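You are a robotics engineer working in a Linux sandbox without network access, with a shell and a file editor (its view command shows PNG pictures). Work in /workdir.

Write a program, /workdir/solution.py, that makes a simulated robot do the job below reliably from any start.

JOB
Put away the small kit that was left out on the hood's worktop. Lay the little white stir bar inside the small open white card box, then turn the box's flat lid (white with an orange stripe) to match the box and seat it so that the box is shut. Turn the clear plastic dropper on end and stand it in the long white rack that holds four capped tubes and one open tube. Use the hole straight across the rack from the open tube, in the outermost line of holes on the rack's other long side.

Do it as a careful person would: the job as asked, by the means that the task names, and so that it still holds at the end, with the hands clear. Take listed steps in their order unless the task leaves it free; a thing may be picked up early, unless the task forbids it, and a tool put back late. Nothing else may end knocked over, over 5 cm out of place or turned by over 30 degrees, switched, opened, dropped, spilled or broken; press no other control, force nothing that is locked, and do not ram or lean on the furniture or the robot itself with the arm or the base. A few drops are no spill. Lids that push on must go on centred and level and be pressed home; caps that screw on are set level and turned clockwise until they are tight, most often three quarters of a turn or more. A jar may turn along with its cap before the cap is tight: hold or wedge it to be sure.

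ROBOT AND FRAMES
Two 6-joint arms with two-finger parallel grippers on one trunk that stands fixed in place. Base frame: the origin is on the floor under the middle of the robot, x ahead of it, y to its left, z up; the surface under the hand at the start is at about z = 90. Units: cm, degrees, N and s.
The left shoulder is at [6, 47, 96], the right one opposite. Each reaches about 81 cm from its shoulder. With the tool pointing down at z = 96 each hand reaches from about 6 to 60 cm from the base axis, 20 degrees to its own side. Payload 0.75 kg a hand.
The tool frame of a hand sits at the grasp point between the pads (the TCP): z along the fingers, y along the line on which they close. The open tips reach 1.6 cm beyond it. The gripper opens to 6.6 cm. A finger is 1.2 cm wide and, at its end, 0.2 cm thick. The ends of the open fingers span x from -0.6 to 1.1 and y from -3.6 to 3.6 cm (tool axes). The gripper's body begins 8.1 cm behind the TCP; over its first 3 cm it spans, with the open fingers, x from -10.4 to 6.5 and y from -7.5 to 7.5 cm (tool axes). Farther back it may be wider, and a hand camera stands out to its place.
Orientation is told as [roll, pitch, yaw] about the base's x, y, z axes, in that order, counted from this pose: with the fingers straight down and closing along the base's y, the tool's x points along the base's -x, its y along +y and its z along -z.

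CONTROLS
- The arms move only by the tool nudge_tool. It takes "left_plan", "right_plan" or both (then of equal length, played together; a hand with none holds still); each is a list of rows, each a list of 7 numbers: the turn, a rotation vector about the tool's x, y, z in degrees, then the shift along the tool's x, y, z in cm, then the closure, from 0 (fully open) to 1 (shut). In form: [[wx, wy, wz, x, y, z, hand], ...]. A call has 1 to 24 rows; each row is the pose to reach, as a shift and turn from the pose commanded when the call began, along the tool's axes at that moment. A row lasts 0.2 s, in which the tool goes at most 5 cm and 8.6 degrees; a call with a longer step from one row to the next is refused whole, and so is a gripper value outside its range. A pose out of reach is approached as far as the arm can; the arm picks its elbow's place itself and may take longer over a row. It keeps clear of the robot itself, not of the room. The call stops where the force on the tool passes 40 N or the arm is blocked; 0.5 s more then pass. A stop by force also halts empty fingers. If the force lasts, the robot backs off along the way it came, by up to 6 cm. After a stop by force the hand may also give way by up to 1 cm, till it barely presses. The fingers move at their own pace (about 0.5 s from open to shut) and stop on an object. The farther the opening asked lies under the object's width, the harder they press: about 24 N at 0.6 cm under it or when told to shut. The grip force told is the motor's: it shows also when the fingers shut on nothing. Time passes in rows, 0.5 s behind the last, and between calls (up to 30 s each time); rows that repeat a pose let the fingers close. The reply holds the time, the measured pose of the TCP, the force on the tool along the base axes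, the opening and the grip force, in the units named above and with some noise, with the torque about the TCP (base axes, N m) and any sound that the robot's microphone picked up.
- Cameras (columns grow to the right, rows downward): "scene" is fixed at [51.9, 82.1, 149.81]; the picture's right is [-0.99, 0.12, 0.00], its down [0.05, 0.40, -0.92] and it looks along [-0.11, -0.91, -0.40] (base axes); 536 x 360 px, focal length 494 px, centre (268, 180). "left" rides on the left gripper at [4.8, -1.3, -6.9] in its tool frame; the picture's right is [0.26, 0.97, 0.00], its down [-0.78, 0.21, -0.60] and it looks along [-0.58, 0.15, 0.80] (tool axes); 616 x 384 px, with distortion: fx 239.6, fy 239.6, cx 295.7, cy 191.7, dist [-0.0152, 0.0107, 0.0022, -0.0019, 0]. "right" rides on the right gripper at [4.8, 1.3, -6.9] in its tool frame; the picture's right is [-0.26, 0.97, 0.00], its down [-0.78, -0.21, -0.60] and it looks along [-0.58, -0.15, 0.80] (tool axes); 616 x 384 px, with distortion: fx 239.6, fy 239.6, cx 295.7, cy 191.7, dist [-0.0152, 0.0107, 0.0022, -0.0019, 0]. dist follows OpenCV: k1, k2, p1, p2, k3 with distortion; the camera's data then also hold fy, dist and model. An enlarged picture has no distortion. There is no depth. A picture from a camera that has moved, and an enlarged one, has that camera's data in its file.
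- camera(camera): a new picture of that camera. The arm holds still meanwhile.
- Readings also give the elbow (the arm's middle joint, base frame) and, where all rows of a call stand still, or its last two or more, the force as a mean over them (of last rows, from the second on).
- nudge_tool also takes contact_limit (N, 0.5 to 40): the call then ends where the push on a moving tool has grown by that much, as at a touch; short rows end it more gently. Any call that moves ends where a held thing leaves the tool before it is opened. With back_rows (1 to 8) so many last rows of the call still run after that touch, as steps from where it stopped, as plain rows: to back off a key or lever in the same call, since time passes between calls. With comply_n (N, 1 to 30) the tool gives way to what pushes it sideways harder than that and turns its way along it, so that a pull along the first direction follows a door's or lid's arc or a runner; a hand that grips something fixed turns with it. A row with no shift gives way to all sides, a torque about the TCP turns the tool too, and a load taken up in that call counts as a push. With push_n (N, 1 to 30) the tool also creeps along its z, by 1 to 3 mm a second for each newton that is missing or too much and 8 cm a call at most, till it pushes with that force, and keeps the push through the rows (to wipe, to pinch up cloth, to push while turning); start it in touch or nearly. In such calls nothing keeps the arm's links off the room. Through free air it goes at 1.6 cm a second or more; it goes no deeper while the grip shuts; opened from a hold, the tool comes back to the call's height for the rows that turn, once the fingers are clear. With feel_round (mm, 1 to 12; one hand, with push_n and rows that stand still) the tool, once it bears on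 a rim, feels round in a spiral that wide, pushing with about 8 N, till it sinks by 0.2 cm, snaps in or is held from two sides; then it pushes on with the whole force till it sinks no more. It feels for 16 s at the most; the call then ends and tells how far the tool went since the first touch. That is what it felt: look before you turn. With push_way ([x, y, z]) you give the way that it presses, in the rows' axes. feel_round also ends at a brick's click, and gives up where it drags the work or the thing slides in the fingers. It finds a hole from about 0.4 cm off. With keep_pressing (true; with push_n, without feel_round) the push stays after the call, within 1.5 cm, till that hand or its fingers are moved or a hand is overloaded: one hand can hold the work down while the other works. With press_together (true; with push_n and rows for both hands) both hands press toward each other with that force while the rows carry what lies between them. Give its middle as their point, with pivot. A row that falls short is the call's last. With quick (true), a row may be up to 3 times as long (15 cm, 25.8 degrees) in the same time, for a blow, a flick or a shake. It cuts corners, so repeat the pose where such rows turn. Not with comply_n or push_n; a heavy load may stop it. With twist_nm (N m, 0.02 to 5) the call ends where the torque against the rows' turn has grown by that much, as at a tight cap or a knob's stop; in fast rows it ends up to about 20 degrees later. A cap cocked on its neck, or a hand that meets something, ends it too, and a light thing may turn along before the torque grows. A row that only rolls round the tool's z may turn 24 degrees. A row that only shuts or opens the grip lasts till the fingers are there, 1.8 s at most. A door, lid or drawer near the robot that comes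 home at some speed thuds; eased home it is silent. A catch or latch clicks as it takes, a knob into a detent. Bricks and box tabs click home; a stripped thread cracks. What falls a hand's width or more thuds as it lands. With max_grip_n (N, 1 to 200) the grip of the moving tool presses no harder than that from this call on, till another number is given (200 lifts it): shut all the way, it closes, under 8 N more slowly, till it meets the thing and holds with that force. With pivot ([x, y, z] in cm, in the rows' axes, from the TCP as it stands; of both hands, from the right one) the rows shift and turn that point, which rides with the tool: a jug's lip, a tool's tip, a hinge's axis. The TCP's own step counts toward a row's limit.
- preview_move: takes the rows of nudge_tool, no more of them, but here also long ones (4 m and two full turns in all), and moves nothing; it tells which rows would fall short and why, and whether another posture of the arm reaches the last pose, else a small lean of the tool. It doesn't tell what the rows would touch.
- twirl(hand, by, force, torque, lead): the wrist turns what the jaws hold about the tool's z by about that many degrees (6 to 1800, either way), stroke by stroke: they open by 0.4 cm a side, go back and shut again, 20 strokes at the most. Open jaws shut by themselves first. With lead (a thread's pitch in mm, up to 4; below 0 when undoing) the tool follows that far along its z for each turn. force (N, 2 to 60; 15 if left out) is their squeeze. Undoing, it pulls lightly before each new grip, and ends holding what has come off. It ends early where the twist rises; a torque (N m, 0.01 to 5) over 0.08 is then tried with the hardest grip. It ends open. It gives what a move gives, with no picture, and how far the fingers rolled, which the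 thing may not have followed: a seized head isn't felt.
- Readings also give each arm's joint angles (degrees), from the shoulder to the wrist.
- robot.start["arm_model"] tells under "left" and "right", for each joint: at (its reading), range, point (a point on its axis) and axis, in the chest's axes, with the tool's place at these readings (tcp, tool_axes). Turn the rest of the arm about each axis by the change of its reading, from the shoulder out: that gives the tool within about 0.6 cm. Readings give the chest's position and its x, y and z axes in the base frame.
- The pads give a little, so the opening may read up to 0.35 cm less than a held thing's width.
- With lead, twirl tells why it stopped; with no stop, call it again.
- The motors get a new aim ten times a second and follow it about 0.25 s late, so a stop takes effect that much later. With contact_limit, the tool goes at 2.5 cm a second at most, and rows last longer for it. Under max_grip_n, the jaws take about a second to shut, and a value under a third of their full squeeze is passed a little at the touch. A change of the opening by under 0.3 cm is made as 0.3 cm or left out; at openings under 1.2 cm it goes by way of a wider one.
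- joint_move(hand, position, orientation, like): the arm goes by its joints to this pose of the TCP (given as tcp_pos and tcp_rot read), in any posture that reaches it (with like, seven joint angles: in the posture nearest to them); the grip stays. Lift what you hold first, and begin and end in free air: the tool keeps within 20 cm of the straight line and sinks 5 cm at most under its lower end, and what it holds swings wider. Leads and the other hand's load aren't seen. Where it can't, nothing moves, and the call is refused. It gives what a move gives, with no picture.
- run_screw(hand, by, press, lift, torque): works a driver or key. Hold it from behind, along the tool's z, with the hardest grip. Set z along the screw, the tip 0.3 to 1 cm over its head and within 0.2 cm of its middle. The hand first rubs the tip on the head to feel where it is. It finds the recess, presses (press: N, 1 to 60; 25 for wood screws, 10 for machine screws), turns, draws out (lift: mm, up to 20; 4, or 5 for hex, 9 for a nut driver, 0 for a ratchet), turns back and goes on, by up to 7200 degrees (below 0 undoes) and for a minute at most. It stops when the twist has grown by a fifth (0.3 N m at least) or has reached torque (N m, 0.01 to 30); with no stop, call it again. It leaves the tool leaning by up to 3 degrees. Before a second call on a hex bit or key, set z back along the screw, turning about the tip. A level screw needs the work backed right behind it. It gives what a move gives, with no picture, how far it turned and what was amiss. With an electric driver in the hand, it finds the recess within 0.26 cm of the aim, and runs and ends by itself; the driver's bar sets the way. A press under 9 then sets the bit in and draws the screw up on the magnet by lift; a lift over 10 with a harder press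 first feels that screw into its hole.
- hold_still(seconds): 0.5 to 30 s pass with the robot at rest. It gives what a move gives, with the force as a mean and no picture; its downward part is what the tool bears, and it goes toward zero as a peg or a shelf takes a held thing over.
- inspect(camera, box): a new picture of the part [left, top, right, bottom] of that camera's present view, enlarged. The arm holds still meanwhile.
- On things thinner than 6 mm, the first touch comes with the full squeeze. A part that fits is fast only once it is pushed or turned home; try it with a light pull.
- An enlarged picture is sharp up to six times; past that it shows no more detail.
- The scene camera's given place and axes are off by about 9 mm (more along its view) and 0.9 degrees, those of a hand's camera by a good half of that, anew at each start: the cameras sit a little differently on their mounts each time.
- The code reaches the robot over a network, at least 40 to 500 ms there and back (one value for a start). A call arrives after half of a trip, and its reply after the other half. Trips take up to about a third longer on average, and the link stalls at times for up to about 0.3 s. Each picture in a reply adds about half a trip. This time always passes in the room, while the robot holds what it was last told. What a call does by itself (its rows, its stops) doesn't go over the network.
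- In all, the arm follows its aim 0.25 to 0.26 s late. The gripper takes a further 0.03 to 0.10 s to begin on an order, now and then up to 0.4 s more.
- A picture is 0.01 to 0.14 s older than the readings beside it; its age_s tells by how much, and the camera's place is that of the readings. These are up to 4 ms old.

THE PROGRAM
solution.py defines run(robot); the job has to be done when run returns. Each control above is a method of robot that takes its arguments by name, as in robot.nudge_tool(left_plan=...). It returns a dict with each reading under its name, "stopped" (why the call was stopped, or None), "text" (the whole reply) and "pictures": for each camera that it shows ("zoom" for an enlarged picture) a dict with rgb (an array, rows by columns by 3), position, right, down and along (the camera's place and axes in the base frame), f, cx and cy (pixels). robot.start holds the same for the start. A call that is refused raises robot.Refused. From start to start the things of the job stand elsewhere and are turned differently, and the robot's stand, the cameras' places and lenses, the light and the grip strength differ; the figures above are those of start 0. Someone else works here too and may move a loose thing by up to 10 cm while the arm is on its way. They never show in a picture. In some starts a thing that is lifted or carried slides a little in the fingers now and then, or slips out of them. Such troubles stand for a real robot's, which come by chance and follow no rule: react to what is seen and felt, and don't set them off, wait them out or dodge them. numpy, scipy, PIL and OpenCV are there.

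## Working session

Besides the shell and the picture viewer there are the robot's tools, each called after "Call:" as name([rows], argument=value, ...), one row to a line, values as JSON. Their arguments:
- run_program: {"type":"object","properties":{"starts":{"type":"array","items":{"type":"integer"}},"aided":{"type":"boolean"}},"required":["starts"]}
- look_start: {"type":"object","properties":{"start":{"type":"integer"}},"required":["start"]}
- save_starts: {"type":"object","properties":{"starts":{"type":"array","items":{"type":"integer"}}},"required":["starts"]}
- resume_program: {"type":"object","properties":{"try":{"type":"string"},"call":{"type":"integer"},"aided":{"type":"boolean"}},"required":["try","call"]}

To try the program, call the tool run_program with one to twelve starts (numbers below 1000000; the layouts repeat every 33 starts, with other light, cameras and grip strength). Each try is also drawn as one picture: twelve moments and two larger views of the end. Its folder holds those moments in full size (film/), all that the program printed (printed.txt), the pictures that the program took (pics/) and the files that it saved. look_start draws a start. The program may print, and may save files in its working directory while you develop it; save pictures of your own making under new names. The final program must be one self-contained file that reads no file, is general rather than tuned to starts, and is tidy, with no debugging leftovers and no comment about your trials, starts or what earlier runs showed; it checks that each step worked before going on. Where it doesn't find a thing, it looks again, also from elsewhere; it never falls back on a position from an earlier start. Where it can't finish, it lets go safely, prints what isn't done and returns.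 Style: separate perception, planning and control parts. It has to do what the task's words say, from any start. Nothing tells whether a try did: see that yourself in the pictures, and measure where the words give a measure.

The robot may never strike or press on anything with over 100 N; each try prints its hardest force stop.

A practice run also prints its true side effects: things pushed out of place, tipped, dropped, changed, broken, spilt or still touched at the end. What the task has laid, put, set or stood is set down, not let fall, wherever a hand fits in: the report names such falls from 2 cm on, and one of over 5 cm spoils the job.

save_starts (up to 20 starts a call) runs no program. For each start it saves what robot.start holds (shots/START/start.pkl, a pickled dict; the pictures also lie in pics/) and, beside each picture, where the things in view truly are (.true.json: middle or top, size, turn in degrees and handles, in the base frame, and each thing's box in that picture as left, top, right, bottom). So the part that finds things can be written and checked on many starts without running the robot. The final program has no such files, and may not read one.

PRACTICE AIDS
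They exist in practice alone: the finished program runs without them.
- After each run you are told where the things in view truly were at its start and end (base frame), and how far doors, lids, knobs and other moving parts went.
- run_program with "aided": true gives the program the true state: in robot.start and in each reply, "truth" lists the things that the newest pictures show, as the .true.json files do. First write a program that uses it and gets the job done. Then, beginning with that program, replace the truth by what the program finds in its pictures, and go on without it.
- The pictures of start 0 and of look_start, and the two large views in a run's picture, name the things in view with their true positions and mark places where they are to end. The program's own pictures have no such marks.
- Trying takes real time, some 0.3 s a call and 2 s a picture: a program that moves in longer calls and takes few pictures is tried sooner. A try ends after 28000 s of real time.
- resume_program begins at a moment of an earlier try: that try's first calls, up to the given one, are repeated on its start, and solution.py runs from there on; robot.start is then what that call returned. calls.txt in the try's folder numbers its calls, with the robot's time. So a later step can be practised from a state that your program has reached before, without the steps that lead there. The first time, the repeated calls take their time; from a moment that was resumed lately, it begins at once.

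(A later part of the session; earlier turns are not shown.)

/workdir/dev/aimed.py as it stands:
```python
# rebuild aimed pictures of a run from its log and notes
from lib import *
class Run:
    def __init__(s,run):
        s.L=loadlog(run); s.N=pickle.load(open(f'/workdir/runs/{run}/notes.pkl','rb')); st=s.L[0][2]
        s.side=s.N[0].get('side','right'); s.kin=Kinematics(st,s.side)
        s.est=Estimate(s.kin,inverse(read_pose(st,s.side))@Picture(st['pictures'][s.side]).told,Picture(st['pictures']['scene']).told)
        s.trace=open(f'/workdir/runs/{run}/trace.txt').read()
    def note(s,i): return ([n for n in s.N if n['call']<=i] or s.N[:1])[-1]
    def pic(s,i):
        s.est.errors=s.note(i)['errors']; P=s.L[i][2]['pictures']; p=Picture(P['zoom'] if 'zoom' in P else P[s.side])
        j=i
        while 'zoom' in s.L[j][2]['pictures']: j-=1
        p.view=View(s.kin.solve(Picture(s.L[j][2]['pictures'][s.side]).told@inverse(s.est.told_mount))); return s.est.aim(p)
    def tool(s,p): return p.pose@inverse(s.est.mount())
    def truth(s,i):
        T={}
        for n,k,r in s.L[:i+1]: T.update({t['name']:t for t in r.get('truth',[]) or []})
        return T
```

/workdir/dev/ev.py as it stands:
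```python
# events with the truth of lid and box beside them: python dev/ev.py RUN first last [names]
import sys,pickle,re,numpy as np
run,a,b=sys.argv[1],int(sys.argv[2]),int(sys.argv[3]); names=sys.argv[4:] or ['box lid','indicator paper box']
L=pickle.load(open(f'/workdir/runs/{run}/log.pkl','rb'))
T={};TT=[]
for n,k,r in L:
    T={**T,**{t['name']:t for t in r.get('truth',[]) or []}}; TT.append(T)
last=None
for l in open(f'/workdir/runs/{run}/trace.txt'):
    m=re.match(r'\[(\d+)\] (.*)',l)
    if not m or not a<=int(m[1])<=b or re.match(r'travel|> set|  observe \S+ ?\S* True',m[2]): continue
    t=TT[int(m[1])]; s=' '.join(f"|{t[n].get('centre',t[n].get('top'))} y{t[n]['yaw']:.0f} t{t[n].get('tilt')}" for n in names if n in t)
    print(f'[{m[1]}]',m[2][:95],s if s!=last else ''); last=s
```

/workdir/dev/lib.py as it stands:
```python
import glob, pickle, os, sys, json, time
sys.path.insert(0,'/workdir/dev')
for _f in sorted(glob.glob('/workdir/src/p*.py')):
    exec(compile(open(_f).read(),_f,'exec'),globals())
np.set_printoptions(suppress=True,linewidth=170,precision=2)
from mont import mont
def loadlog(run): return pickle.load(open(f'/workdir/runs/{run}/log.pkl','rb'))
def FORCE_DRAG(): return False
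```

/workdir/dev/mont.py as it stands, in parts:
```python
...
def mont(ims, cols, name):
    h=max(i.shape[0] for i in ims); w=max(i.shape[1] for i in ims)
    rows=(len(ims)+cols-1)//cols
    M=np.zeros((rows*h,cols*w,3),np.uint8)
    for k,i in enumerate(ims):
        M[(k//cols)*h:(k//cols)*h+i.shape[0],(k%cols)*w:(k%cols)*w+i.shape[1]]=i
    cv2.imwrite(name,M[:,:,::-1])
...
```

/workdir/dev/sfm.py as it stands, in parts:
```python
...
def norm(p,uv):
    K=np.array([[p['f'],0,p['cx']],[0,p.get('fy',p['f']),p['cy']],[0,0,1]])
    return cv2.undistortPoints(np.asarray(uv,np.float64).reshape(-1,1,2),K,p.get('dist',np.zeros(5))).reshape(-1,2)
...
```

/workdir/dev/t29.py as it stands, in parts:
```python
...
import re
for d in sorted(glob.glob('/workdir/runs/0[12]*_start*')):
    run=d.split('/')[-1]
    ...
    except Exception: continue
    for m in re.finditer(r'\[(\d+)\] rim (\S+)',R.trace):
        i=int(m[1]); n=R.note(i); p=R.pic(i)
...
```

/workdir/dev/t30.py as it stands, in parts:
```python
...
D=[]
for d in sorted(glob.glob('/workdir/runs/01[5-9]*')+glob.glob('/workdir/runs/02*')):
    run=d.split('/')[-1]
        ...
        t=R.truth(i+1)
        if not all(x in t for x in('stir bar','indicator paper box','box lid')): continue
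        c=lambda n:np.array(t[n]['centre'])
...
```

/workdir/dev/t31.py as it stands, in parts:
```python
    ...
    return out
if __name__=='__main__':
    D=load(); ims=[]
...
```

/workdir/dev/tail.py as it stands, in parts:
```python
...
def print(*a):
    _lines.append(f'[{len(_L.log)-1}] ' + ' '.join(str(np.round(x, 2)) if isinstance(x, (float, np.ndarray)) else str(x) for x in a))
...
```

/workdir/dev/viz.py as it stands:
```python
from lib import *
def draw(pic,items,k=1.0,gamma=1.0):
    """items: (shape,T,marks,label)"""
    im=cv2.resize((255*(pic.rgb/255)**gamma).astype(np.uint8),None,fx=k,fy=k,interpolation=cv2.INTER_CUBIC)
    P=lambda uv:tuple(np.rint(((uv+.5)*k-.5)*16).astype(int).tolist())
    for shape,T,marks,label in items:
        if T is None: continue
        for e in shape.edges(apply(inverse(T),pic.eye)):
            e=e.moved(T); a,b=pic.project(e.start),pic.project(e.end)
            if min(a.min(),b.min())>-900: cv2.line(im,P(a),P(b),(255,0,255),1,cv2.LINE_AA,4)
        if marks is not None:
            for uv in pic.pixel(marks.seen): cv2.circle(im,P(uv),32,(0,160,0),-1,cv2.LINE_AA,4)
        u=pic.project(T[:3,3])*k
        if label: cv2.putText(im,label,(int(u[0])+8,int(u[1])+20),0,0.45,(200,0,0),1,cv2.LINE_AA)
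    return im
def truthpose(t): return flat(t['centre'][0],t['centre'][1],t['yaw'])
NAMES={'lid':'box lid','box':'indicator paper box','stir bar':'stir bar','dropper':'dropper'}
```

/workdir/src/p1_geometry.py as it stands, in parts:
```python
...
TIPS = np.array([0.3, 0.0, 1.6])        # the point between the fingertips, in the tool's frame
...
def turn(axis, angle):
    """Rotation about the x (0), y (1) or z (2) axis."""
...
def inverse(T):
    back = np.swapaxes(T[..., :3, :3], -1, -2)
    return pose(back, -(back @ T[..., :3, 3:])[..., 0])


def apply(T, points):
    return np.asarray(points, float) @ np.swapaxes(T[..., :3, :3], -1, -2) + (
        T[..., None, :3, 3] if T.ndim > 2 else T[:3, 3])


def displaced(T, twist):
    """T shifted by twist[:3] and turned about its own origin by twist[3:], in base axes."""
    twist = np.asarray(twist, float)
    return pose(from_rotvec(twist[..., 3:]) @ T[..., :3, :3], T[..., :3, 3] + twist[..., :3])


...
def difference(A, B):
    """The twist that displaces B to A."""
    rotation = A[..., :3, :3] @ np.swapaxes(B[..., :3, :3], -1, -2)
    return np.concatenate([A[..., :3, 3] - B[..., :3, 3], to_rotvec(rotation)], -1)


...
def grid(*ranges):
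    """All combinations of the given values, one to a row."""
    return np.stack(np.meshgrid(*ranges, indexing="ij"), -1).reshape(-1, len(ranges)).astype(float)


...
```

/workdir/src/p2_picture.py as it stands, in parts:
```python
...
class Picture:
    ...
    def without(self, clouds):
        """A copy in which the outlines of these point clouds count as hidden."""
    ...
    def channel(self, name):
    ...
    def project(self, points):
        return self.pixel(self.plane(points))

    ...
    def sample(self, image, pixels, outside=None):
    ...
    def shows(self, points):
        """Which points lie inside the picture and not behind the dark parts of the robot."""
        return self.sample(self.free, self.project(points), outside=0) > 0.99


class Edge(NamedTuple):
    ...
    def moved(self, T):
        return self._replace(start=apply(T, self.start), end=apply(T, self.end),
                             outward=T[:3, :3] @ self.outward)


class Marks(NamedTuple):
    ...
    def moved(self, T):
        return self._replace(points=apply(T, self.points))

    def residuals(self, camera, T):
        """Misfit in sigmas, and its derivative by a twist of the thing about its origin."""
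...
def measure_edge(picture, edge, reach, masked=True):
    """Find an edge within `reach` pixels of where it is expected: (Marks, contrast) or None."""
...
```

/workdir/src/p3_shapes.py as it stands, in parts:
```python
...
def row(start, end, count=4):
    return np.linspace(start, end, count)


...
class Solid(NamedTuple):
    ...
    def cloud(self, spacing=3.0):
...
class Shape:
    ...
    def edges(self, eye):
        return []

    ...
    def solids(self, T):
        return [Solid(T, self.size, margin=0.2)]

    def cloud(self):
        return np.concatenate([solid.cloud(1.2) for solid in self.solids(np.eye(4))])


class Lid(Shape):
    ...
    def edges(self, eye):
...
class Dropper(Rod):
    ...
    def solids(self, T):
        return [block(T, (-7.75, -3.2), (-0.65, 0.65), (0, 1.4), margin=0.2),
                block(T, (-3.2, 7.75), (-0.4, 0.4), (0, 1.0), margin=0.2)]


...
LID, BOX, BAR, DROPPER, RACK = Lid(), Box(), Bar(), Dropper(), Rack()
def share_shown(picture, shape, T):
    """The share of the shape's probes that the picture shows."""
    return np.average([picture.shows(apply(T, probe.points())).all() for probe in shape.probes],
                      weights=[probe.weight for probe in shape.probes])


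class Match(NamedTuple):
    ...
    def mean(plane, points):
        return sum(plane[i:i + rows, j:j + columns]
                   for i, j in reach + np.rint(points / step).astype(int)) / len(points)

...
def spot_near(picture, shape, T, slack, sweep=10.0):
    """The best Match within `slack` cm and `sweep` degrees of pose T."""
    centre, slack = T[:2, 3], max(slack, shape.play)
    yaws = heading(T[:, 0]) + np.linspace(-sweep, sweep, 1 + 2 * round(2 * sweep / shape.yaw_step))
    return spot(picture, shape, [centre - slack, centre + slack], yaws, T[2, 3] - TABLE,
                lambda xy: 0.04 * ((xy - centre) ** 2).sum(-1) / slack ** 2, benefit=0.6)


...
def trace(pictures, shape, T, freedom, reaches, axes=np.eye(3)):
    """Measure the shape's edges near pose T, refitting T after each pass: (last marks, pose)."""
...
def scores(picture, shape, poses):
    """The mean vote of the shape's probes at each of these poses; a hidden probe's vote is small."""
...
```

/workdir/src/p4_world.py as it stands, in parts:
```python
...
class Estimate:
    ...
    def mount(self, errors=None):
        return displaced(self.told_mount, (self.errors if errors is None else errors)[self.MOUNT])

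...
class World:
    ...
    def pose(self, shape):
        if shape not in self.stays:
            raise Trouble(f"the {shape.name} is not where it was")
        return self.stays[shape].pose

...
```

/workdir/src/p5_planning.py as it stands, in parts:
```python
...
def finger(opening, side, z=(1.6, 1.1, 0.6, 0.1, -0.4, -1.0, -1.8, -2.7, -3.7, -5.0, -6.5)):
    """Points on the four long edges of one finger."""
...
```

View /workdir/tmp/a.png

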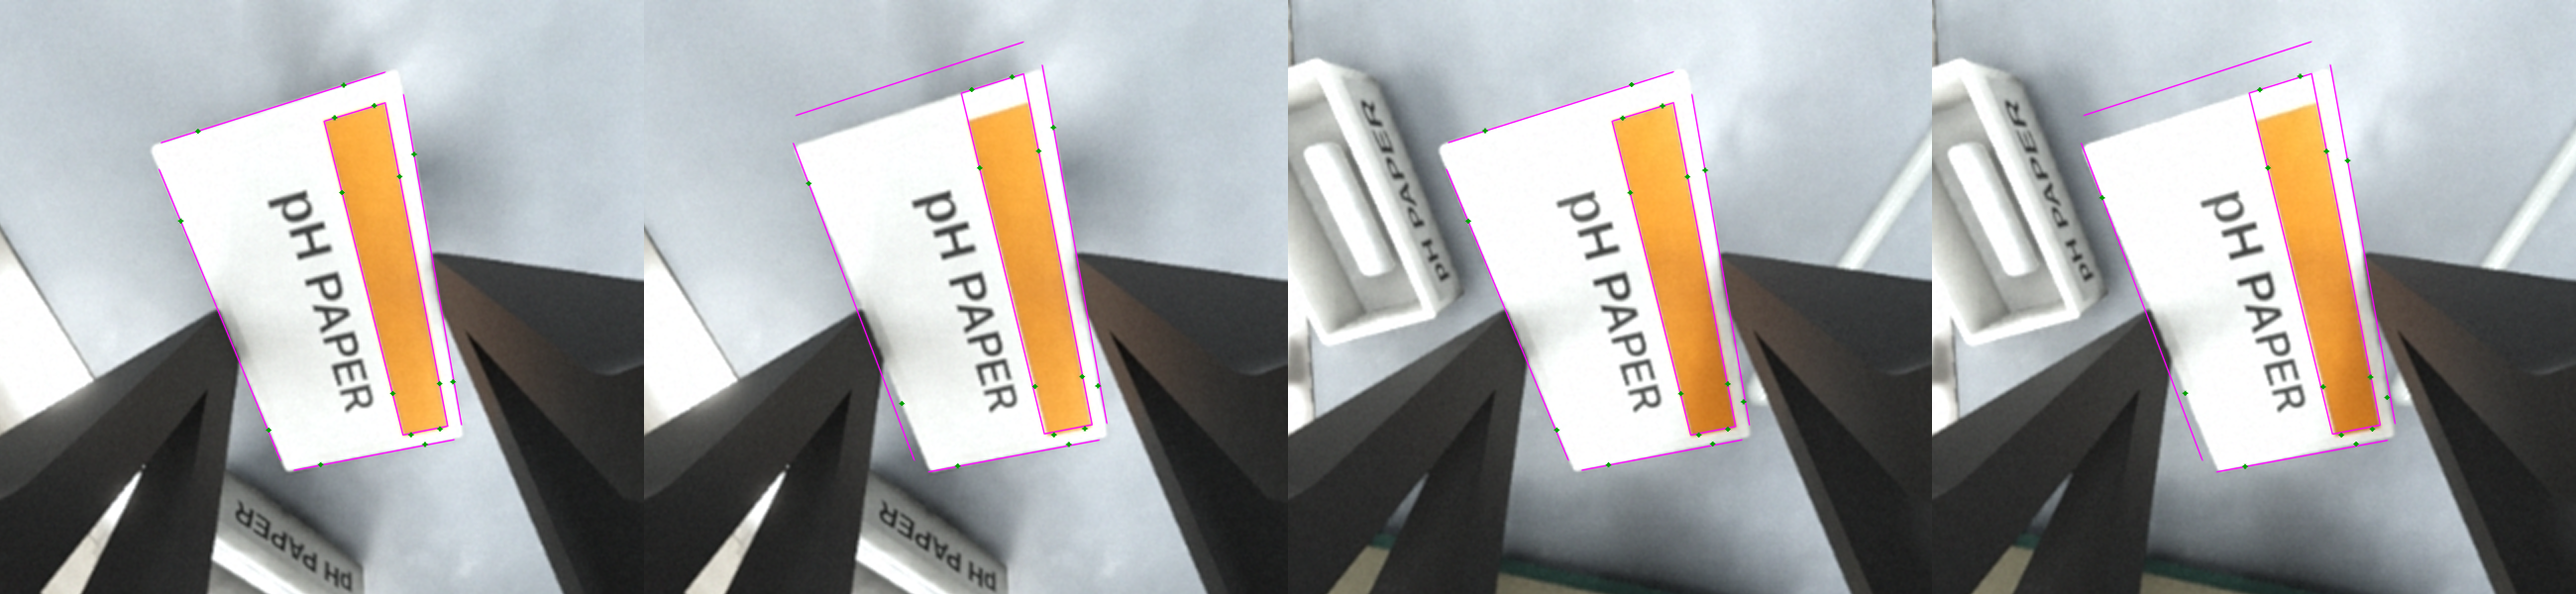

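```bash
cd /workdir; cat > dev/t32.py <<'E'
# held lid pictures: (run, call, picture in tool frame, pose before, pose after)
from aimed import *
import re
def load():
    D=[]
    for d in sorted(glob.glob('/workdir/runs/01[89]*')+glob.glob('/workdir/runs/02*')):
        run=d.split('/')[-1]
        try: R=Run(run)
        except Exception as e: continue
        for m in re.finditer(r'\[(\d+)\] held \[([^\]]*)\]',R.trace):
            i=int(m[1]); n=R.note(i)
            if not n['load'] or n['load'][0]!='lid' or n['call']!=i: continue
            p=R.pic(i); p.pose=R.est.mount(); new=n['load'][1]; ch=np.array(m[2].split(),float)
            yield run,i,p,displaced(new,-ch),new
def fitq(p,T):
    (m,),F=trace([p],LID,T,[0.3, 0.03, 0.2, 0.5, 3.0, 1.0], (0.4, 0.25, 0.15))
    r=m.residuals(p.pose,F)[0]
    return F,(1/(1+(r/2)**2)).sum()
if __name__=='__main__':
  C=[]
  for run,i,p,held,new in load():
    x, z, pitch = grid(row(-0.9, 0.9, 7), row(-0.6, 0.6, 5), row(-24, 24, 9)).T
    slid = pose(turn(1, pitch), TIPS + np.c_[x, 0 * x, z]) @ pose(None, -TIPS) @ held
    change = x ** 2 + z ** 2 + (pitch / 15) ** 2
    lk = slid[np.argmax(scores(p, LID, slid) - 0.05 * change)]
    (A,qa),(B,qb)=fitq(p,held),fitq(p,lk)
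    a,b=difference(A,held),difference(B,held)
    cs=[measure_edge(p,e.moved(A),3) for e in LID.edges(apply(inverse(A),p.eye))[:4]]
    C.append([c[1] if c else np.nan for c in cs])
    if qa<11 or np.linalg.norm(a[:3])>0.2 or abs(a[4])>2.5 or (qb>qa and np.linalg.norm((a-b)[:3])>0.1): print(run,i,a[[0,2,4]],'%.1f'%qa,b[[0,2,4]],'%.1f'%qb,scores(p,LID,np.array([A,B])))
  C=np.array(C); print(len(C),np.nanpercentile(C,[0,1,5,25,50],axis=0))
E
dev/x t32.py
```

```text
025_start20 98 [ 0.3   0.   -0.03] 12.7 [ 0.3   0.   -0.01] 12.7 [0.59 0.59]
025_start3 88 [ 0.3   0.01 -0.09] 13.7 [ 0.3   0.01 -0.07] 13.7 [0.5  0.56]
025_start3 111 [ 0.02  0.1  -3.31] 13.5 [ 0.29 -0.   -6.01] 10.5 [0.58 0.65]
026_start2 90 [ 0.13  0.05 -9.43] 9.8 [  0.31   0.   -11.63] 13.8 [0.54 0.59]
026_start2 93 [ 0.3  -0.28 -5.82] 13.0 [ 0.2  -0.27 -4.29] 9.3 [0.48 0.47]
026_start2 193 [ 0.3   0.24 -5.17] 13.8 [ 0.3   0.26 -5.45] 13.9 [0.58 0.58]
026_start20 142 [-0.07  0.67  0.68] 12.3 [ 0.31  0.56 -5.42] 13.9 [0.55 0.54]
026_start3 185 [  0.27  -0.08 -10.8 ] 13.8 [  0.26  -0.05 -11.44] 13.8 [0.55 0.55]
027_start19 99 [ 0.01 -0.02  0.  ] 10.0 [ 0.01 -0.02  0.  ] 10.0 [0.73 0.73]
027_start19 104 [-0.01  0.02  0.03] 10.2 [-0.01  0.03 -0.29] 10.2 [0.71 0.71]
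027_start19 116 [-0.34 -0.4  -0.61] 12.5 [-0.34 -0.39 -0.84] 12.4 [0.6 0.6]
027_start22 153 [ 0.13 -0.27  0.68] 13.2 [ 0.22 -0.29 -3.76] 12.4 [0.49 0.49]
027_start24 152 [-0.38  0.2   0.86] 12.3 [-0.38  0.2   0.86] 12.3 [0.54 0.54]
027_start26 134 [ 0.01 -0.22  1.19] 13.7 [ 0.   -0.19  0.93] 13.6 [0.54 0.54]
027_start27 136 [-0.06 -0.21 -0.79] 13.2 [-0.03 -0.25 -0.54] 9.1 [0.59 0.59]
027_start27 259 [ 0.01 -0.3   1.04] 13.7 [-0.   -0.27  0.75] 13.6 [0.59 0.59]
027_start3 111 [ 0.04 -0.33  0.61] 13.3 [ 0.31 -0.43 -1.84] 10.5 [0.59 0.65]
027_start32 106 [ 0.06 -0.5   1.45] 12.1 [ 0.28 -0.6  -0.22] 11.0 [0.59 0.64]
97 [[46.37 49.74  6.41 55.47]
 [48.32 53.48  8.53 57.74]
 [56.42 57.37 44.35 59.35]
 [69.67 66.56 72.54 66.97]
 [77.61 71.19 78.01 70.2 ]]
```

```bash
cd /workdir; cat > /tmp/t.py <<'E'
from aimed import *
import re
def votes(p,T):
    shifts = grid(row(-0.4, 0.4, 9), row(-0.4, 0.4, 9), [0])
    points = apply(T, BOX.RIM + shifts[:, None, None])
    shown = p.shows(points).all((0, 2))
    if shown.sum()<4: return None
    b = p.sample(p.channel("bright"), p.project(points))[:, shown]
    f=lambda e:e/(abs(e)+10)
    a=f(b[...,0]-b[...,1:].max(-1)).mean(1); i=f(b[...,0]-b[...,1]).mean(1); o=f(b[...,0]-b[...,2]).mean(1)
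    return np.array([shown.sum(),a.max(),i.max(),(0.7*i+0.3*o).max()])
txt=set()
for d in sorted(glob.glob('/workdir/runs/0[12]*_start*')):
    run=d.split('/')[-1]
    if not os.path.exists(d+'/notes.pkl') or run<'015': continue
    try: R=Run(run)
    except Exception: continue
    for n,k,r in R.L:
        for l in re.findall(r'[^\n]*(?:sound|click|thud|heard)[^\n]*',r.get('text','')): txt.add(re.sub(r'[\d.]+','#',l)[:100])
    for m in re.finditer(r'\[(\d+)\] rim (\S+)',R.trace):
        i=int(m[1]); n=R.note(i); p=R.pic(i)
        if not n['load'] or 'box' not in n['stays']: continue
        lid=R.tool(p)@n['load'][1]; box=n['stays']['box']
        a=p.without([s.cloud(1.2) for s in LID.solids(lid)])
        T=R.truth(i); lat=T['indicator paper box']['centre'][2]>91.6
        v=votes(a,box)
        if v is not None and (not lat or v[2]>0.3): print(run,i,'latched' if lat else 'LOOSE',v)
print(txt)
E
dev/x /tmp/t.py
```

```text
015_start16 136 latched [ 8.   -0.21  0.49  0.23]
015_start25 152 LOOSE [10.    0.87  0.93  0.91]
015_start25 177 LOOSE [10.    0.87  0.93  0.91]
015_start25 199 LOOSE [10.    0.88  0.93  0.91]
015_start25 221 LOOSE [11.    0.86  0.92  0.91]
015_start25 248 LOOSE [10.    0.86  0.92  0.91]
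015_start4 123 latched [10.    0.    0.32  0.2 ]
018_start16 117 latched [ 9.   -0.29  0.53  0.24]
018_start3 235 latched [15.    0.02  0.48  0.31]
018_start7 119 latched [9.   0.11 0.39 0.28]
019_start13 143 latched [5.   0.03 0.32 0.19]
019_start15 111 latched [10.   -0.16  0.46  0.24]
019_start17 113 latched [13.   -0.19  0.51  0.27]
019_start18 124 latched [12.    0.09  0.31  0.25]
019_start20 113 latched [16.   -0.22  0.42  0.2 ]
019_start23 111 LOOSE [8.   0.84 0.9  0.88]
019_start23 139 latched [ 7.   -0.06  0.41  0.21]
026_start2 262 latched [6.   0.32 0.47 0.42]
026_start3 257 latched [15.   -0.1   0.47  0.28]
027_start19 118 LOOSE [13.    0.56  0.91  0.8 ]
027_start21 189 LOOSE [10.    0.46  0.61  0.58]
027_start24 154 LOOSE [8.   0.88 0.9  0.9 ]
027_start24 176 latched [9.   0.05 0.5  0.28]
027_start26 136 latched [10.   -0.11  0.49  0.27]
027_start27 153 LOOSE [5.   0.9  0.93 0.92]
027_start27 180 LOOSE [6.   0.88 0.91 0.91]
027_start27 209 LOOSE [6.   0.9  0.93 0.92]
027_start27 261 latched [16.   -0.32  0.57  0.28]
027_start29 194 latched [13.   -0.03  0.44  0.23]
027_start3 113 latched [15.    0.12  0.48  0.29]
027_start30 181 latched [4.   0.51 0.68 0.64]
027_start30 185 latched [9.   0.03 0.42 0.3 ]
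027_start32 108 latched [ 9.   -0.18  0.46  0.26]
{'heard: snap'}
```

```bash
cd /workdir; cat > /tmp/t.py <<'E'
from aimed import *
import re
for d in sorted(glob.glob('/workdir/runs/0[12]*_start*')):
    run=d.split('/')[-1]
    if not os.path.exists(d+'/notes.pkl') or run<'015': continue
    try: R=Run(run)
    except Exception: continue
    h=[(i,r.get('heard')) for i,(n,k,r) in enumerate(R.L) if 'heard' in r.get('text','')]
    print(run,h,[(m[1],m[2][:5]) for m in re.finditer(r'\[(\d+)\] (?:rim|> press_home) (\S+)',R.trace)][:8] if h else '')
    if h and run=='027_start0': print(R.L[h[0][0]][2].keys())
E
dev/x /tmp/t.py
```

```text
015_start14 [(120, 'snap')] [('124', '-0.08')]
015_start16 [(132, 'snap')] [('112', 'None'), ('136', '-0.25')]
015_start25 [] 
015_start4 [(119, 'snap')] [('123', '-0.00')]
018_start0 [(143, 'snap')] [('144', 'ndarr'), ('151', '-0.22')]
018_start10 [(157, 'snap')] [('155', 'ndarr'), ('162', '-0.22')]
018_start11 [] 
018_start16 [(111, 'snap')] [('110', 'ndarr'), ('117', '-0.30')]
018_start2 [(112, 'snap')] [('114', 'ndarr'), ('121', '-0.25')]
018_start25 [(174, 'snap')] [('175', 'ndarr'), ('182', '-0.04')]
018_start3 [(227, 'snap')] [('228', 'ndarr'), ('235', '0.016')]
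018_start5 [(118, 'snap')] [('117', 'ndarr'), ('124', '0.008')]
018_start7 [(113, 'snap')] [('112', 'ndarr'), ('119', '0.113')]
018_start9 [(121, 'snap')] [('119', 'ndarr'), ('126', '-0.18')]
019_start12 [(119, 'snap')] [('118', 'ndarr'), ('124', '-0.14')]
019_start13 [(138, 'snap')] [('137', 'ndarr'), ('143', '-0.05')]
019_start15 [(106, 'snap')] [('105', 'ndarr'), ('111', '-0.14')]
019_start17 [(108, 'snap')] [('107', 'ndarr'), ('113', '-0.23')]
019_start18 [(119, 'snap')] [('118', 'ndarr'), ('124', '0.021')]
019_start19 [] 
019_start20 [(106, 'snap')] [('107', 'ndarr'), ('113', '-0.25')]
019_start21 [] 
019_start22 [] 
019_start23 [(132, 'snap')] [('105', 'ndarr'), ('111', '0.829'), ('133', 'ndarr'), ('139', '-0.05')]
019_start6 [] 
019_start8 [(140, 'snap')] [('139', 'ndarr'), ('145', '-0.15')]
025_start2 [] 
025_start20 [] 
025_start3 [(105, 'snap')] [('107', 'ndarr')]
026_start2 [(255, 'snap')] [('256', 'ndarr'), ('262', '0.324')]
026_start20 [(280, 'snap')] [('279', 'ndarr'), ('285', '0.054')]
026_start3 [(250, 'snap')] [('251', 'ndarr'), ('257', '-0.09')]
027_start0 [(111, 'snap')] [('112', 'ndarr'), ('118', '-0.20')]
dict_keys(['stopped', 'text', 't', 'left_tcp_pos', 'left_tcp_rot', 'left_force', 'left_wrist_torque', 'left_width', 'left_grip_force', 'left_joint angles', 'left_elbow', 'right_tcp_pos', 'right_tcp_rot', 'right_force', 'right_wrist_torque', 'right_width', 'right_grip_force', 'right_joint angles', 'right_elbow', "right joints allow a turn about the tool's z of", 'chest position', 'chest axes', 'heard', 'truth', 'pictures'])
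027_start19 [] 
027_start21 [] 
027_start22 [(148, 'snap')] [('149', 'ndarr'), ('155', '-0.37')]
027_start24 [(169, 'snap')] [('148', 'ndarr'), ('154', '0.882'), ('170', 'ndarr'), ('176', '0.050')]
027_start26 [(131, 'snap')] [('130', 'ndarr'), ('136', '-0.11')]
027_start27 [(256, 'snap')] [('145', 'ndarr'), ('151', 'None'), ('153', '0.899'), ('172', 'ndarr'), ('178', 'None'), ('180', '0.883'), ('199', 'ndarr'), ('205', 'None')]
027_start29 [(186, 'snap')] [('188', 'ndarr'), ('194', '-0.03')]
027_start3 [(106, 'snap')] [('107', 'ndarr'), ('113', '0.123')]
027_start30 [(176, 'snap')] [('175', 'ndarr'), ('181', 'None'), ('183', 'None'), ('185', '0.026')]
027_start31 [(142, 'snap')] [('141', 'ndarr'), ('147', '-0.07')]
027_start32 [(101, 'snap')] [('102', 'ndarr'), ('108', '-0.17')]
```

```bash
cd /workdir; python dev/ev.py 027_start27 100 262 | cut -c1-190; grep -h "touch" runs/027_start2[4-9]/trace.txt | head -0
```

```text
[101] held [ 0.02 -0.01 -0.02  0.13  0.09 -0.12] [0.61 0.61] |[38.0, 2.0, 95.5] y-143 t0 |[40.7, -3.6, 91.3] y-143 t0
[104] Trying again: a move was cut short (stopped in row 17 (right hand): the held thing left the too |[40.4, -3.3, 92.8] y-143 t0 |[40.7, -3.6, 91.3] y-143 t0
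[107] Trying again: the lid has left the fingers. 
[107]   world.lose lid 
[115] fallen 0.83 [40.   -3.72 92.67] 1.47 
[115]   world.put lid [40.   -3.72 92.7 ] -143.61 
[115] > pick lid OnBox 
[133] touch -0.11 [-0.   -0.07  0.11  0.    0.17 -0.27] 
[134] width 4.12 |[40.5, -3.4, 93.1] y-143 t3 |[40.5, -3.3, 91.4] y-143 t2
[136] held [-0.06  0.   -0.21 -0.61 -0.79  0.3 ] [0.59 0.45] |[40.4, -3.4, 94.5] y-143 t3 |[40.4, -3.4, 91.3] y-143 t0
[142] above [-0.02 -0.07 -0.72 -0.15  0.3  -0.12] |[40.7, -3.6, 93.6] y-143 t2 |[40.4, -3.4, 91.3] y-143 t0
[145] touch 0.67 [-0.03 -0.25 -0.67 -0.83  0.58 -0.  ] |[40.7, -3.4, 93.5] y-143 t3 |[40.5, -3.3, 91.4] y-143 t2
[145] > press_home ndarray 
[146] pressed [-0.02 -0.35  0.02 -1.44  0.77  0.11] 4.12 12.6 |[40.7, -3.3, 93.5] y-143 t3 |[40.5, -3.2, 91.4] y-143 t4
[149] held [-0.01 -0.01  0.02 -0.55 -0.22 -0.12] [0.6  0.56] |[40.7, -3.7, 94.1] y-143 t3 |[40.5, -3.2, 91.3] y-143 t0
[151] rim None |[40.6, -1.5, 93.9] y-143 t3 |[40.5, -3.2, 91.3] y-143 t0
[153] rim 0.899814 |[42.3, -3.6, 93.9] y-143 t3 |[40.6, -3.3, 91.3] y-143 t0
[153] Trying again: the lid has not taken hold. 
[157] held [ 0.01  0.01 -0.04 -0.39  0.3   0.15] [0.59 0.59] |[44.4, -8.4, 94.9] y-143 t2 |[40.6, -3.3, 91.3] y-143 t0
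[161] held [ 0.   -0.   -0.   -0.23  0.07 -0.05] [0.58 0.58] |[40.7, -3.4, 94.4] y-143 t2 |[40.6, -3.3, 91.3] y-143 t0
[163]   observe box False missing [] 
[169] above [-0.1  -0.16 -0.8  -0.43  0.31  0.  ] |[40.8, -3.4, 93.6] y-143 t1 |[40.7, -3.4, 91.3] y-144 t0
[172] touch 0.71 [-0.04 -0.41 -0.71 -1.24  0.6  -0.21] |[40.7, -3.2, 93.6] y-143 t2 |[40.7, -3.2, 91.5] y-144 t5
[172] > press_home ndarray 
[173] pressed [-0.08 -0.47  0.02 -1.55  0.88 -0.16] 4.12 12.6 |[40.7, -3.1, 93.6] y-143 t2 |[40.7, -3.1, 91.5] y-144 t6
[176] held [-0.   -0.    0.   -0.17  0.05  0.04] [0.6  0.56] |[40.8, -3.5, 94.2] y-143 t1 |[40.8, -3.2, 91.3] y-144 t0
[178] rim None |[40.7, -1.3, 94.1] y-143 t2 |[40.8, -3.2, 91.3] y-144 t0
[180] rim 0.8832121 |[42.7, -4.7, 94.3] y-143 t2 |[40.8, -3.2, 91.3] y-144 t0
[180] Trying again: the lid has not taken hold. 
[184] held [-0.   -0.    0.01 -0.14 -0.15 -0.09] [0.59 0.59] |[44.4, -10.7, 96.5] y-143 t1 |[40.8, -3.2, 91.3] y-144 t0
[188] held [ 0.01  0.   -0.01 -0.07  0.17  0.05] [0.6  0.57] |[40.6, -3.4, 94.4] y-143 t1 |[40.8, -3.2, 91.3] y-144 t0
[190]   observe box False missing [] 
[196] above [ 0.01 -0.07 -0.75 -0.27  0.2  -0.04] |[40.7, -3.5, 93.6] y-143 t1 |[40.8, -3.3, 91.3] y-144 t0
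[199] touch 0.7 [-0.02 -0.13 -0.7  -1.06  0.63 -0.06] |[40.7, -3.4, 93.6] y-143 t1 |[40.9, -3.2, 91.3] y-144 t1
[199] > press_home ndarray 
[200] pressed [-0.05 -0.14  0.01 -1.43  1.    0.09] 4.12 12.3 |[40.7, -3.4, 93.6] y-143 t2 |[40.9, -3.2, 91.3] y-144 t0
[203] held [ 0.04  0.03 -0.1   0.03  1.11  0.58] [0.6 0.6] |[40.7, -3.8, 94.1] y-143 t1 |[40.9, -3.3, 91.3] y-144 t0
[205] rim None |[40.6, -1.3, 94.0] y-143 t1 |[40.9, -3.3, 91.3] y-144 t0
[207] rim None |[42.7, -4.8, 94.2] y-143 t1 |[40.9, -3.3, 91.3] y-144 t0
[209] rim 0.9002854 |[42.4, -3.6, 94.2] y-143 t1 |[40.9, -3.3, 91.3] y-144 t0
[209] Trying again: the lid has not taken hold. 
[213] held [-0.03 -0.03  0.09 -0.05 -0.97 -0.57] [0.6 0.6] |[43.7, -10.1, 91.8] y-149 t1 |[40.9, -3.3, 91.3] y-144 t0
[217] above [-0.03  0.02 -0.81  0.1   0.11 -0.2 ] |[43.7, -10.0, 91.0] y-150 t1 |[40.9, -3.3, 91.3] y-144 t0
[220] touch 0.76 [-0.09 -0.03 -0.76 -0.44  0.24 -0.68] |[43.8, -10.0, 91.0] y-149 t1 |[40.9, -3.3, 91.3] y-144 t0
[221] > let_go OnTable ndarray 
[223]   world.put lid [ 43.34 -10.41  90.  ] -150.0 |[43.9, -10.1, 90.1] y-149 t0 |[40.9, -3.3, 91.3] y-144 t0
[224] > pick lid OnBox 
[239] touch -0.02 [ 0.04  0.06  0.02 -0.08 -0.08  0.04] 
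[240] width 4.14 |[44.0, -10.3, 90.2] y-149 t0 |[40.9, -3.3, 91.3] y-144 t0
[242] held [-0.05 -0.01 -0.01  0.17 -0.43 -0.1 ] [0.6 0.6] |[44.0, -10.2, 93.8] y-149 t0 |[40.9, -3.3, 91.3] y-144 t0
[244] held [-0.01 -0.    0.02  0.11 -0.17 -0.05] [0.6 0.6] |[44.4, -10.8, 96.3] y-143 t1 |[40.9, -3.3, 91.3] y-144 t0
[248] held [ 0.    0.   -0.01  0.08  0.11  0.03] [0.61 0.64] |[40.7, -3.5, 94.3] y-143 t1 |[40.9, -3.3, 91.3] y-144 t0
[250]   observe box False missing [] 
[252] above [-0.05 -0.01 -0.4   0.04 -0.15  0.02] |[40.8, -3.5, 93.2] y-143 t1 |[40.9, -3.3, 91.3] y-144 t0
[255] touch -0.01 [-0.04 -0.05  0.01 -0.28  0.13 -0.06] |[40.8, -3.5, 92.8] y-143 t1 |[40.9, -3.3, 91.3] y-144 t0
[255] > press_home ndarray 
[256] pressed [-0.21 -0.28  0.32 -1.29  0.9  -0.11] 4.14 12.7 |[40.9, -3.3, 92.8] y-143 t0 |[41.0, -3.2, 91.3] y-144 t0
[259] held [ 0.01 -0.   -0.3   0.33  1.05  0.02] [0.59 0.59] |[40.7, -3.5, 93.8] y-143 t2 |[40.7, -3.6, 92.3] y-144 t2
[261] rim -0.323788 |[40.6, -1.3, 93.8] y-143 t2 |[40.5, -1.3, 92.3] y-144 t2
```

```bash
cd /workdir; cat > /tmp/t.py <<'E'
from aimed import *
for run in ('027_start27','027_start21','026_start20','026_start2','026_start3'):
  R=Run(run); out=[]
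  for n in R.N:
    if n['load'] and n['load'][0]=='lid':
        H=n['load'][1]; f=apply(inverse(H),np.r_[finger(4.2,-1),finger(4.2,1)])
        s=f"{n['call']}:{f[:,2].min():.2f}({np.degrees(np.arcsin(H[0,2])):.0f})"
        if not out or out[-1].split(':')[1]!=s.split(':')[1]: out.append(s)
  print(run,*out)
R=Run('027_start27')
for i in range(126,147):
    r=R.L[i][2]; t=R.truth(i)['box lid']; print(i,R.L[i][0],r['right_tcp_pos'],r['right_tcp_rot'],r['right_width'],t['centre'],t['tilt'])
E
dev/x /tmp/t.py; grep -h "touch" runs/026_start*/trace.txt
```

```text
027_start27 98:0.07(-30) 101:0.06(-30) 136:-0.69(-5) 149:-0.70(-5) 157:-0.75(-5) 161:-0.76(-5) 176:-0.77(-5) 188:-0.78(-5) 203:-0.89(-6) 213:-0.80(-6) 242:-0.01(-6) 244:0.00(-6) 248:-0.01(-6) 259:-0.33(-7)
027_start21 106:0.07(36) 137:0.07(-36) 139:0.08(-36) 174:-0.72(-42) 187:-0.73(-42)
026_start20 88:0.04(-6) 142:0.02(14) 235:-0.07(18) 266:-0.01(23) 268:-0.02(23) 283:-0.17(23)
026_start2 90:0.00(1) 93:-0.03(1) 142:-0.04(-5) 144:-0.07(-6) 193:-0.08(7) 242:-0.13(0) 244:-0.16(0) 260:-0.63(-0) 266:-0.65(-0)
026_start3 89:0.07(0) 134:0.08(-6) 136:0.07(-6) 183:0.09(13) 185:0.08(13) 236:0.11(-12) 238:0.07(-12) 242:0.11(-12) 255:-0.07(-13)
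126 nudge_tool [40.18, -2.67, 95.57] [3.3, -7.4, 34.1] 5.52 [40.4, -3.3, 92.8] 0
127 nudge_tool [40.12, -2.76, 95.4] [3.2, -7.1, 34.1] 5.52 [40.4, -3.3, 92.8] 0
128 nudge_tool [40.11, -2.77, 95.39] [3.2, -7.0, 34.1] 5.52 [40.4, -3.3, 92.8] 0
129 nudge_tool [40.1, -2.8, 95.36] [3.2, -7.0, 34.1] 5.52 [40.4, -3.3, 92.8] 0
130 nudge_tool [40.16, -2.82, 95.34] [3.1, -7.0, 33.8] 5.52 [40.4, -3.3, 92.8] 0
131 nudge_tool [40.22, -2.75, 95.11] [3.0, -7.3, 34.1] 5.52 [40.4, -3.3, 92.8] 0
132 nudge_tool [40.2, -2.77, 94.99] [3.0, -7.3, 34.1] 5.52 [40.4, -3.3, 92.8] 0
133 nudge_tool [40.17, -2.77, 94.55] [3.0, -7.2, 34.2] 5.52 [40.4, -3.3, 92.8] 0
134 nudge_tool [40.18, -2.82, 94.2] [2.8, -7.0, 34.2] 4.12 [40.5, -3.4, 93.1] 3
135 nudge_tool [40.13, -2.94, 95.66] [2.8, -6.7, 34.2] 4.12 [40.4, -3.4, 94.5] 3
[48] touch 0.12 [-0.03  0.02 -0.12 -0.24  0.15  0.  ]
[61] touch 0.0 [ 0.06 -0.03  0.03  0.13 -0.04 -0.21]
[87] touch 0.0 [-0.03 -0.04 -0.   -0.21  0.23 -0.03]
[113] touch -0.03
[139] touch -0.02 [-0.05 -0.07  0.02 -0.15  0.01 -0.06]
[162] touch -0.09
[190] touch -0.09 [ 0.01  0.09  0.09 -0.09  0.12  0.16]
[214] touch -0.11
[239] touch -0.09 [-0.03 -0.02  0.09 -0.09  0.16  0.06]
[256] touch 0.02 [-0.13 -0.1  -0.02 -0.38  0.33  0.01]
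[46] touch 0.05 [-0.06 -0.04 -0.05 -0.29  0.2  -0.09]
[59] touch 0.0 [-0.03 -0.02  0.06  0.16  0.05 -0.19]
[85] touch 0.03 [-0.1  -0.04 -0.03 -0.13  0.16 -0.15]
[111] touch -0.01
[139] touch -0.0 [-0.13 -0.06  0.   -0.34  0.31  0.23]
[159] touch -0.16
[184] touch -0.08
[204] touch -0.03
[232] touch -0.04 [-0.01 -0.04  0.04 -0.16  0.24 -0.08]
[263] touch -0.02 [-0.06 -0.06  0.02 -0.22  0.44 -0.3 ]
[279] touch 0.09 [-0.1  -0.07 -0.09 -0.44  0.41 -0.01]
[47] touch 0.09 [-0.02 -0.05 -0.09 -0.35  0.21 -0.05]
[61] touch 0.0 [-0.05  0.01  0.15  0.05  0.1  -0.08]
[86] touch 0.09 [ 0.01 -0.03 -0.09 -0.44  0.27 -0.01]
[105] touch 0.07
[131] touch 0.07 [ 0.03  0.02 -0.07 -0.13  0.11 -0.08]
[157] touch 0.05
[180] touch 0.1 [ 0.05 -0.05 -0.1  -0.28  0.12 -0.05]
[208] touch 0.07
[233] touch 0.11 [ 0.03 -0.05 -0.11 -0.02  0.21 -0.07]
[251] touch -0.03 [-0.13 -0.06  0.03 -0.34  0.76  0.08]Traceback (most recent call last):
  File "/tmp/t.py", line 12, in <module>
    r=R.L[i][2]; t=R.truth(i)['box lid']; print(i,R.L[i][0],r['right_tcp_pos'],r['right_tcp_rot'],r['right_width'],t['centre'],t['tilt'])
                                                            ~^^^^^^^^^^^^^^^^^
KeyError: 'right_tcp_pos'
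```

```bash
cd /workdir; python dev/ev.py 027_start27 275 400 dropper 'sample rack front hole'| cut -c1-190; cat > /tmp/t.py <<'E'
from aimed import *
R=Run('027_start27')
for i in range(300,len(R.L)):
    r=R.L[i][2]; t=R.truth(i)['dropper']; print(i,R.L[i][0],r.get('right_tcp_pos'),r.get('right_tcp_rot'),r.get('right_width'),t['centre'],t['tilt'],t['yaw'])
E
dev/x /tmp/t.py | head -45
```

```text
[294] touch 0.08 [-0.08 -0.06 -0.08 -0.32  0.27 -0.08] |[53.2, -7.9, 90.7] y76 t0 |[65.2, -6.5, 90.5] y-92 tNone
[295] width 0.63 |[53.5, -7.9, 90.7] y75 t2 |[65.2, -6.5, 90.5] y-92 tNone
[297] held [ 0.    0.09  0.   -0.   -0.   -2.86] [0.37 0.37] |[53.0, -7.9, 93.3] y75 t2 |[65.2, -6.5, 90.5] y-92 tNone
[305] above [-0.12  0.03 -0.76 -0.08  0.21  0.04] |[49.9, -10.1, 91.3] y15 t1 |[65.2, -6.5, 90.5] y-92 tNone
[308] touch 0.17 [-0.11 -0.15 -0.17 -0.16  0.51 -0.01] |[49.9, -9.9, 90.7] y15 t5 |[65.2, -6.5, 90.5] y-92 tNone
[309] > let_go OnTable ndarray |[49.9, -9.8, 91.0] y15 t5 |[65.2, -6.5, 90.5] y-92 tNone
[311]   world.put dropper [ 49.34 -10.41  90.  ] 15.0 |[50.0, -9.8, 90.7] y15 t0 |[65.2, -6.5, 90.5] y-92 tNone
[312] > pick dropper InRack 
[326] touch 0.07 [-0.08  0.04 -0.07 -0.22 -0.05  0.2 ] 
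[327] width 0.61 
[329] held [-0.   -0.05  0.   -0.    0.    2.68] [0.43 0.51] |[49.8, -9.4, 93.1] y15 t0 |[65.2, -6.5, 90.5] y-92 tNone
[336]   world.put rack [69.49 -6.23 90.  ] -91.61 |[65.7, -6.3, 104.2] y-146 t85 |[65.2, -6.5, 90.5] y-92 tNone
[356] above [-0.11  0.03 -1.07 -0.04  0.21  0.25] |[67.6, -6.3, 99.3] y-141 t85 |[65.2, -6.5, 90.5] y-92 tNone
[361] touch -0.04 [-0.14 -0.09  0.04 -0.07  0.61 -0.21] |[67.9, -5.8, 98.2] y-139 t84 |[65.6, -6.4, 90.5] y-92 tNone
[361] > let_go InRack ndarray 
[376] > fold |[67.9, -5.8, 98.3] y-138 t84 |[65.6, -6.4, 90.5] y-92 tNone
300 nudge_tool [50.52, -9.28, 92.73] [-1.6, -24.8, 13.6] 0.63 [49.9, -10.0, 91.3] 1 15.0
301 nudge_tool [50.47, -9.46, 92.62] [-1.9, -24.9, 13.8] 0.63 [49.8, -10.1, 91.2] 2 15.0
302 nudge_tool [50.52, -9.36, 92.73] [-1.6, -25.0, 13.7] 0.63 [49.9, -10.0, 91.3] 1 15.0
303 nudge_tool [50.5, -9.33, 92.73] [-1.5, -24.9, 13.7] 0.63 [49.9, -10.0, 91.3] 1 15.0
304 nudge_tool [50.51, -9.36, 92.71] [-1.5, -24.9, 13.7] 0.63 [49.9, -10.1, 91.3] 1 15.0
305 nudge_tool [50.52, -9.39, 92.72] [-1.7, -25.0, 13.8] 0.63 [49.9, -10.1, 91.3] 1 15.0
306 nudge_tool [50.46, -9.36, 92.15] [-1.7, -24.9, 13.8] 0.63 [49.8, -10.0, 90.7] 4 15.0
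307 nudge_tool [50.44, -9.36, 92.16] [-1.6, -24.8, 13.7] 0.63 [49.8, -10.0, 90.7] 4 15.0
308 nudge_tool [50.51, -9.22, 92.1] [-1.7, -25.3, 13.8] 0.63 [49.9, -9.9, 90.7] 5 15.0
309 nudge_tool [50.58, -9.14, 92.36] [-1.5, -25.4, 13.6] 0.63 [49.9, -9.8, 91.0] 5 15.0
310 nudge_tool [50.59, -9.1, 92.37] [-1.3, -25.5, 13.6] 1.03 [50.0, -9.8, 90.7] 0 15.0
311 nudge_tool [50.62, -9.17, 92.4] [-1.5, -25.5, 13.5] 1.62 [50.0, -9.8, 90.7] 0 15.0
312 nudge_tool [50.5, -8.86, 95.9] [-1.2, -25.6, 13.1] 1.62 [50.0, -9.8, 90.7] 0 15.0
313 nudge_tool [50.48, -8.79, 96.22] [-1.3, -25.7, 13.4] 4.01 [50.0, -9.8, 90.7] 0 15.0
314 nudge_tool [49.6, -9.14, 95.88] [-11.3, 21.7, 159.7] 4.01 [50.0, -9.8, 90.7] 0 15.0
315 nudge_tool [49.45, -9.14, 95.91] [2.5, 24.2, -166.1] 4.01 [50.0, -9.8, 90.7] 0 15.0
316 camera None None None [50.0, -9.8, 90.7] 0 15.0
317 nudge_tool [49.37, -9.17, 95.96] [2.6, 24.1, -166.0] 1.62 [50.0, -9.8, 90.7] 0 15.0
318 nudge_tool [49.92, -8.7, 95.54] [2.0, 24.7, -165.9] 1.62 [50.0, -9.8, 90.7] 0 15.0
319 camera None None None [50.0, -9.8, 90.7] 0 15.0
320 nudge_tool [50.0, -8.96, 93.58] [2.5, 24.4, -165.9] 1.62 [50.0, -9.8, 90.7] 0 15.0
321 nudge_tool [49.95, -9.01, 93.49] [2.4, 24.3, -165.9] 1.62 [50.0, -9.8, 90.7] 0 15.0
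322 nudge_tool [50.02, -9.17, 92.61] [2.2, 24.2, -165.8] 1.62 [50.0, -9.8, 90.7] 0 15.0
323 nudge_tool [49.97, -9.18, 92.62] [2.6, 24.3, -165.7] 1.62 [50.0, -9.8, 90.7] 0 15.0
324 nudge_tool [49.87, -9.23, 91.88] [2.5, 24.0, -166.0] 1.62 [50.0, -9.8, 90.7] 0 15.0
325 nudge_tool [50.09, -9.29, 91.89] [2.2, 24.2, -166.3] 1.62 [50.0, -9.8, 90.7] 0 15.0
326 nudge_tool [50.09, -9.28, 91.89] [2.1, 24.3, -166.3] 1.62 [50.0, -9.8, 90.7] 0 15.0
327 nudge_tool [50.08, -9.25, 91.9] [2.3, 24.4, -166.0] 0.61 [50.0, -9.8, 90.7] 0 15.0
328 nudge_tool [49.95, -8.88, 94.28] [2.3, 24.1, -165.8] 0.61 [49.8, -9.4, 93.1] 0 15.0
329 camera None None None [49.8, -9.4, 93.1] 0 15.0
330 nudge_tool [54.92, -5.54, 99.32] [-26.8, -20.2, 108.5] 0.61 [55.0, -4.5, 98.3] 52 -57.0
331 nudge_tool [58.61, -2.52, 103.76] [4.3, -54.1, 24.5] 0.61 [59.8, -1.8, 103.5] 77 -145.0
332 nudge_tool [59.23, -1.94, 104.35] [5.0, -60.1, 12.4] 0.61 [60.5, -1.4, 104.5] 84 -148.0
333 camera None None None [60.5, -1.4, 104.5] 84 -148.0
334 inspect None None None [60.5, -1.4, 104.5] 84 -148.0
335 nudge_tool [64.44, -6.82, 104.09] [4.8, -60.9, 12.0] 0.61 [65.7, -6.3, 104.2] 85 -146.0
336 camera None None None [65.7, -6.3, 104.2] 85 -146.0
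337 nudge_tool [60.69, -2.66, 104.36] [5.7, -60.6, 17.3] 0.65 [61.9, -2.0, 104.3] 84 -137.0
338 camera None None None [61.9, -2.0, 104.3] 84 -137.0
339 inspect None None None [61.9, -2.0, 104.3] 84 -137.0
340 nudge_tool [66.28, -6.96, 104.33] [5.7, -61.1, 17.2] 0.65 [67.5, -6.2, 104.2] 84 -138.0
341 camera None None None [67.5, -6.2, 104.2] 84 -139.0
342 nudge_tool [66.28, -6.98, 103.39] [5.7, -60.8, 17.0] 0.65 [67.5, -6.2, 103.3] 84 -140.0
343 nudge_tool [66.31, -6.9, 103.31] [5.8, -61.1, 17.2] 0.65 [67.5, -6.1, 103.2] 84 -139.0
344 nudge_tool [66.22, -6.93, 103.63] [5.5, -61.3, 17.7] 0.65 [67.4, -6.2, 103.5] 84 -137.0
```

```bash
cd /workdir; cat > /tmp/t.py <<'E'
from aimed import *
from viz import draw
R=Run('027_start27'); ims=[]
old=R.note(334)['stays']['rack']
for i in (333,334,336,338,339,341):
    p=R.pic(i); n=[x for x in R.N if x['call']>=i][0]; T=n['stays']['rack']
    q=p.without([s.cloud(1.2) for s in DROPPER.solids(n['tool']@n['load'][1])])
    ms=[spot_near(q,RACK,t,1.2) for t in (old,T)]
    print(i,T[:3,3],[(share_shown(q,RACK,t),m.pose[:2,3],round(float(m.seen),2),round(float(m.score),2)) for t,m in zip((old,T),ms)])
    ims.append(draw(p,[(RACK,T,None,str(i))]))
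mont(ims,3,'/workdir/tmp/a.png')
E
dev/x /tmp/t.py; grep -c "world.put rack" runs/0{18,19,27}*/trace.txt | grep -v ":1"
```

```text
333 [67.8  -6.19 90.  ] [(np.float64(0.8125), array([67.8 , -6.19]), 0.81, 0.85), (np.float64(0.8125), array([67.8 , -6.19]), 0.81, 0.85)]
334 [67.8  -6.19 90.  ] [(np.float64(0.625), array([67.65, -6.19]), 0.81, 0.82), (np.float64(0.625), array([67.65, -6.19]), 0.81, 0.82)]
336 [69.64 -6.27 90.  ] [(np.float64(0.375), array([68.7 , -6.34]), 0.66, 0.82), (np.float64(0.6875), array([69.79, -6.57]), 0.69, 0.82)]
338 [69.7  -6.27 90.  ] [(np.float64(0.78125), array([67.8 , -6.19]), 0.78, 0.84), (np.float64(0.8125), array([69.85, -6.42]), 0.81, 0.75)]
339 [69.7  -6.27 90.  ] [(np.float64(0.78125), array([67.8 , -6.19]), 0.78, 0.84), (np.float64(0.8125), array([69.7 , -6.42]), 0.84, 0.76)]
341 [69.69 -6.26 90.  ] [(np.float64(0.15625), array([68.1 , -6.34]), 0.38, 0.79), (np.float64(0.5625), array([69.69, -6.11]), 0.5, 0.82)]
runs/019_start6/trace.txt:2
runs/027_start27/trace.txt:2
```

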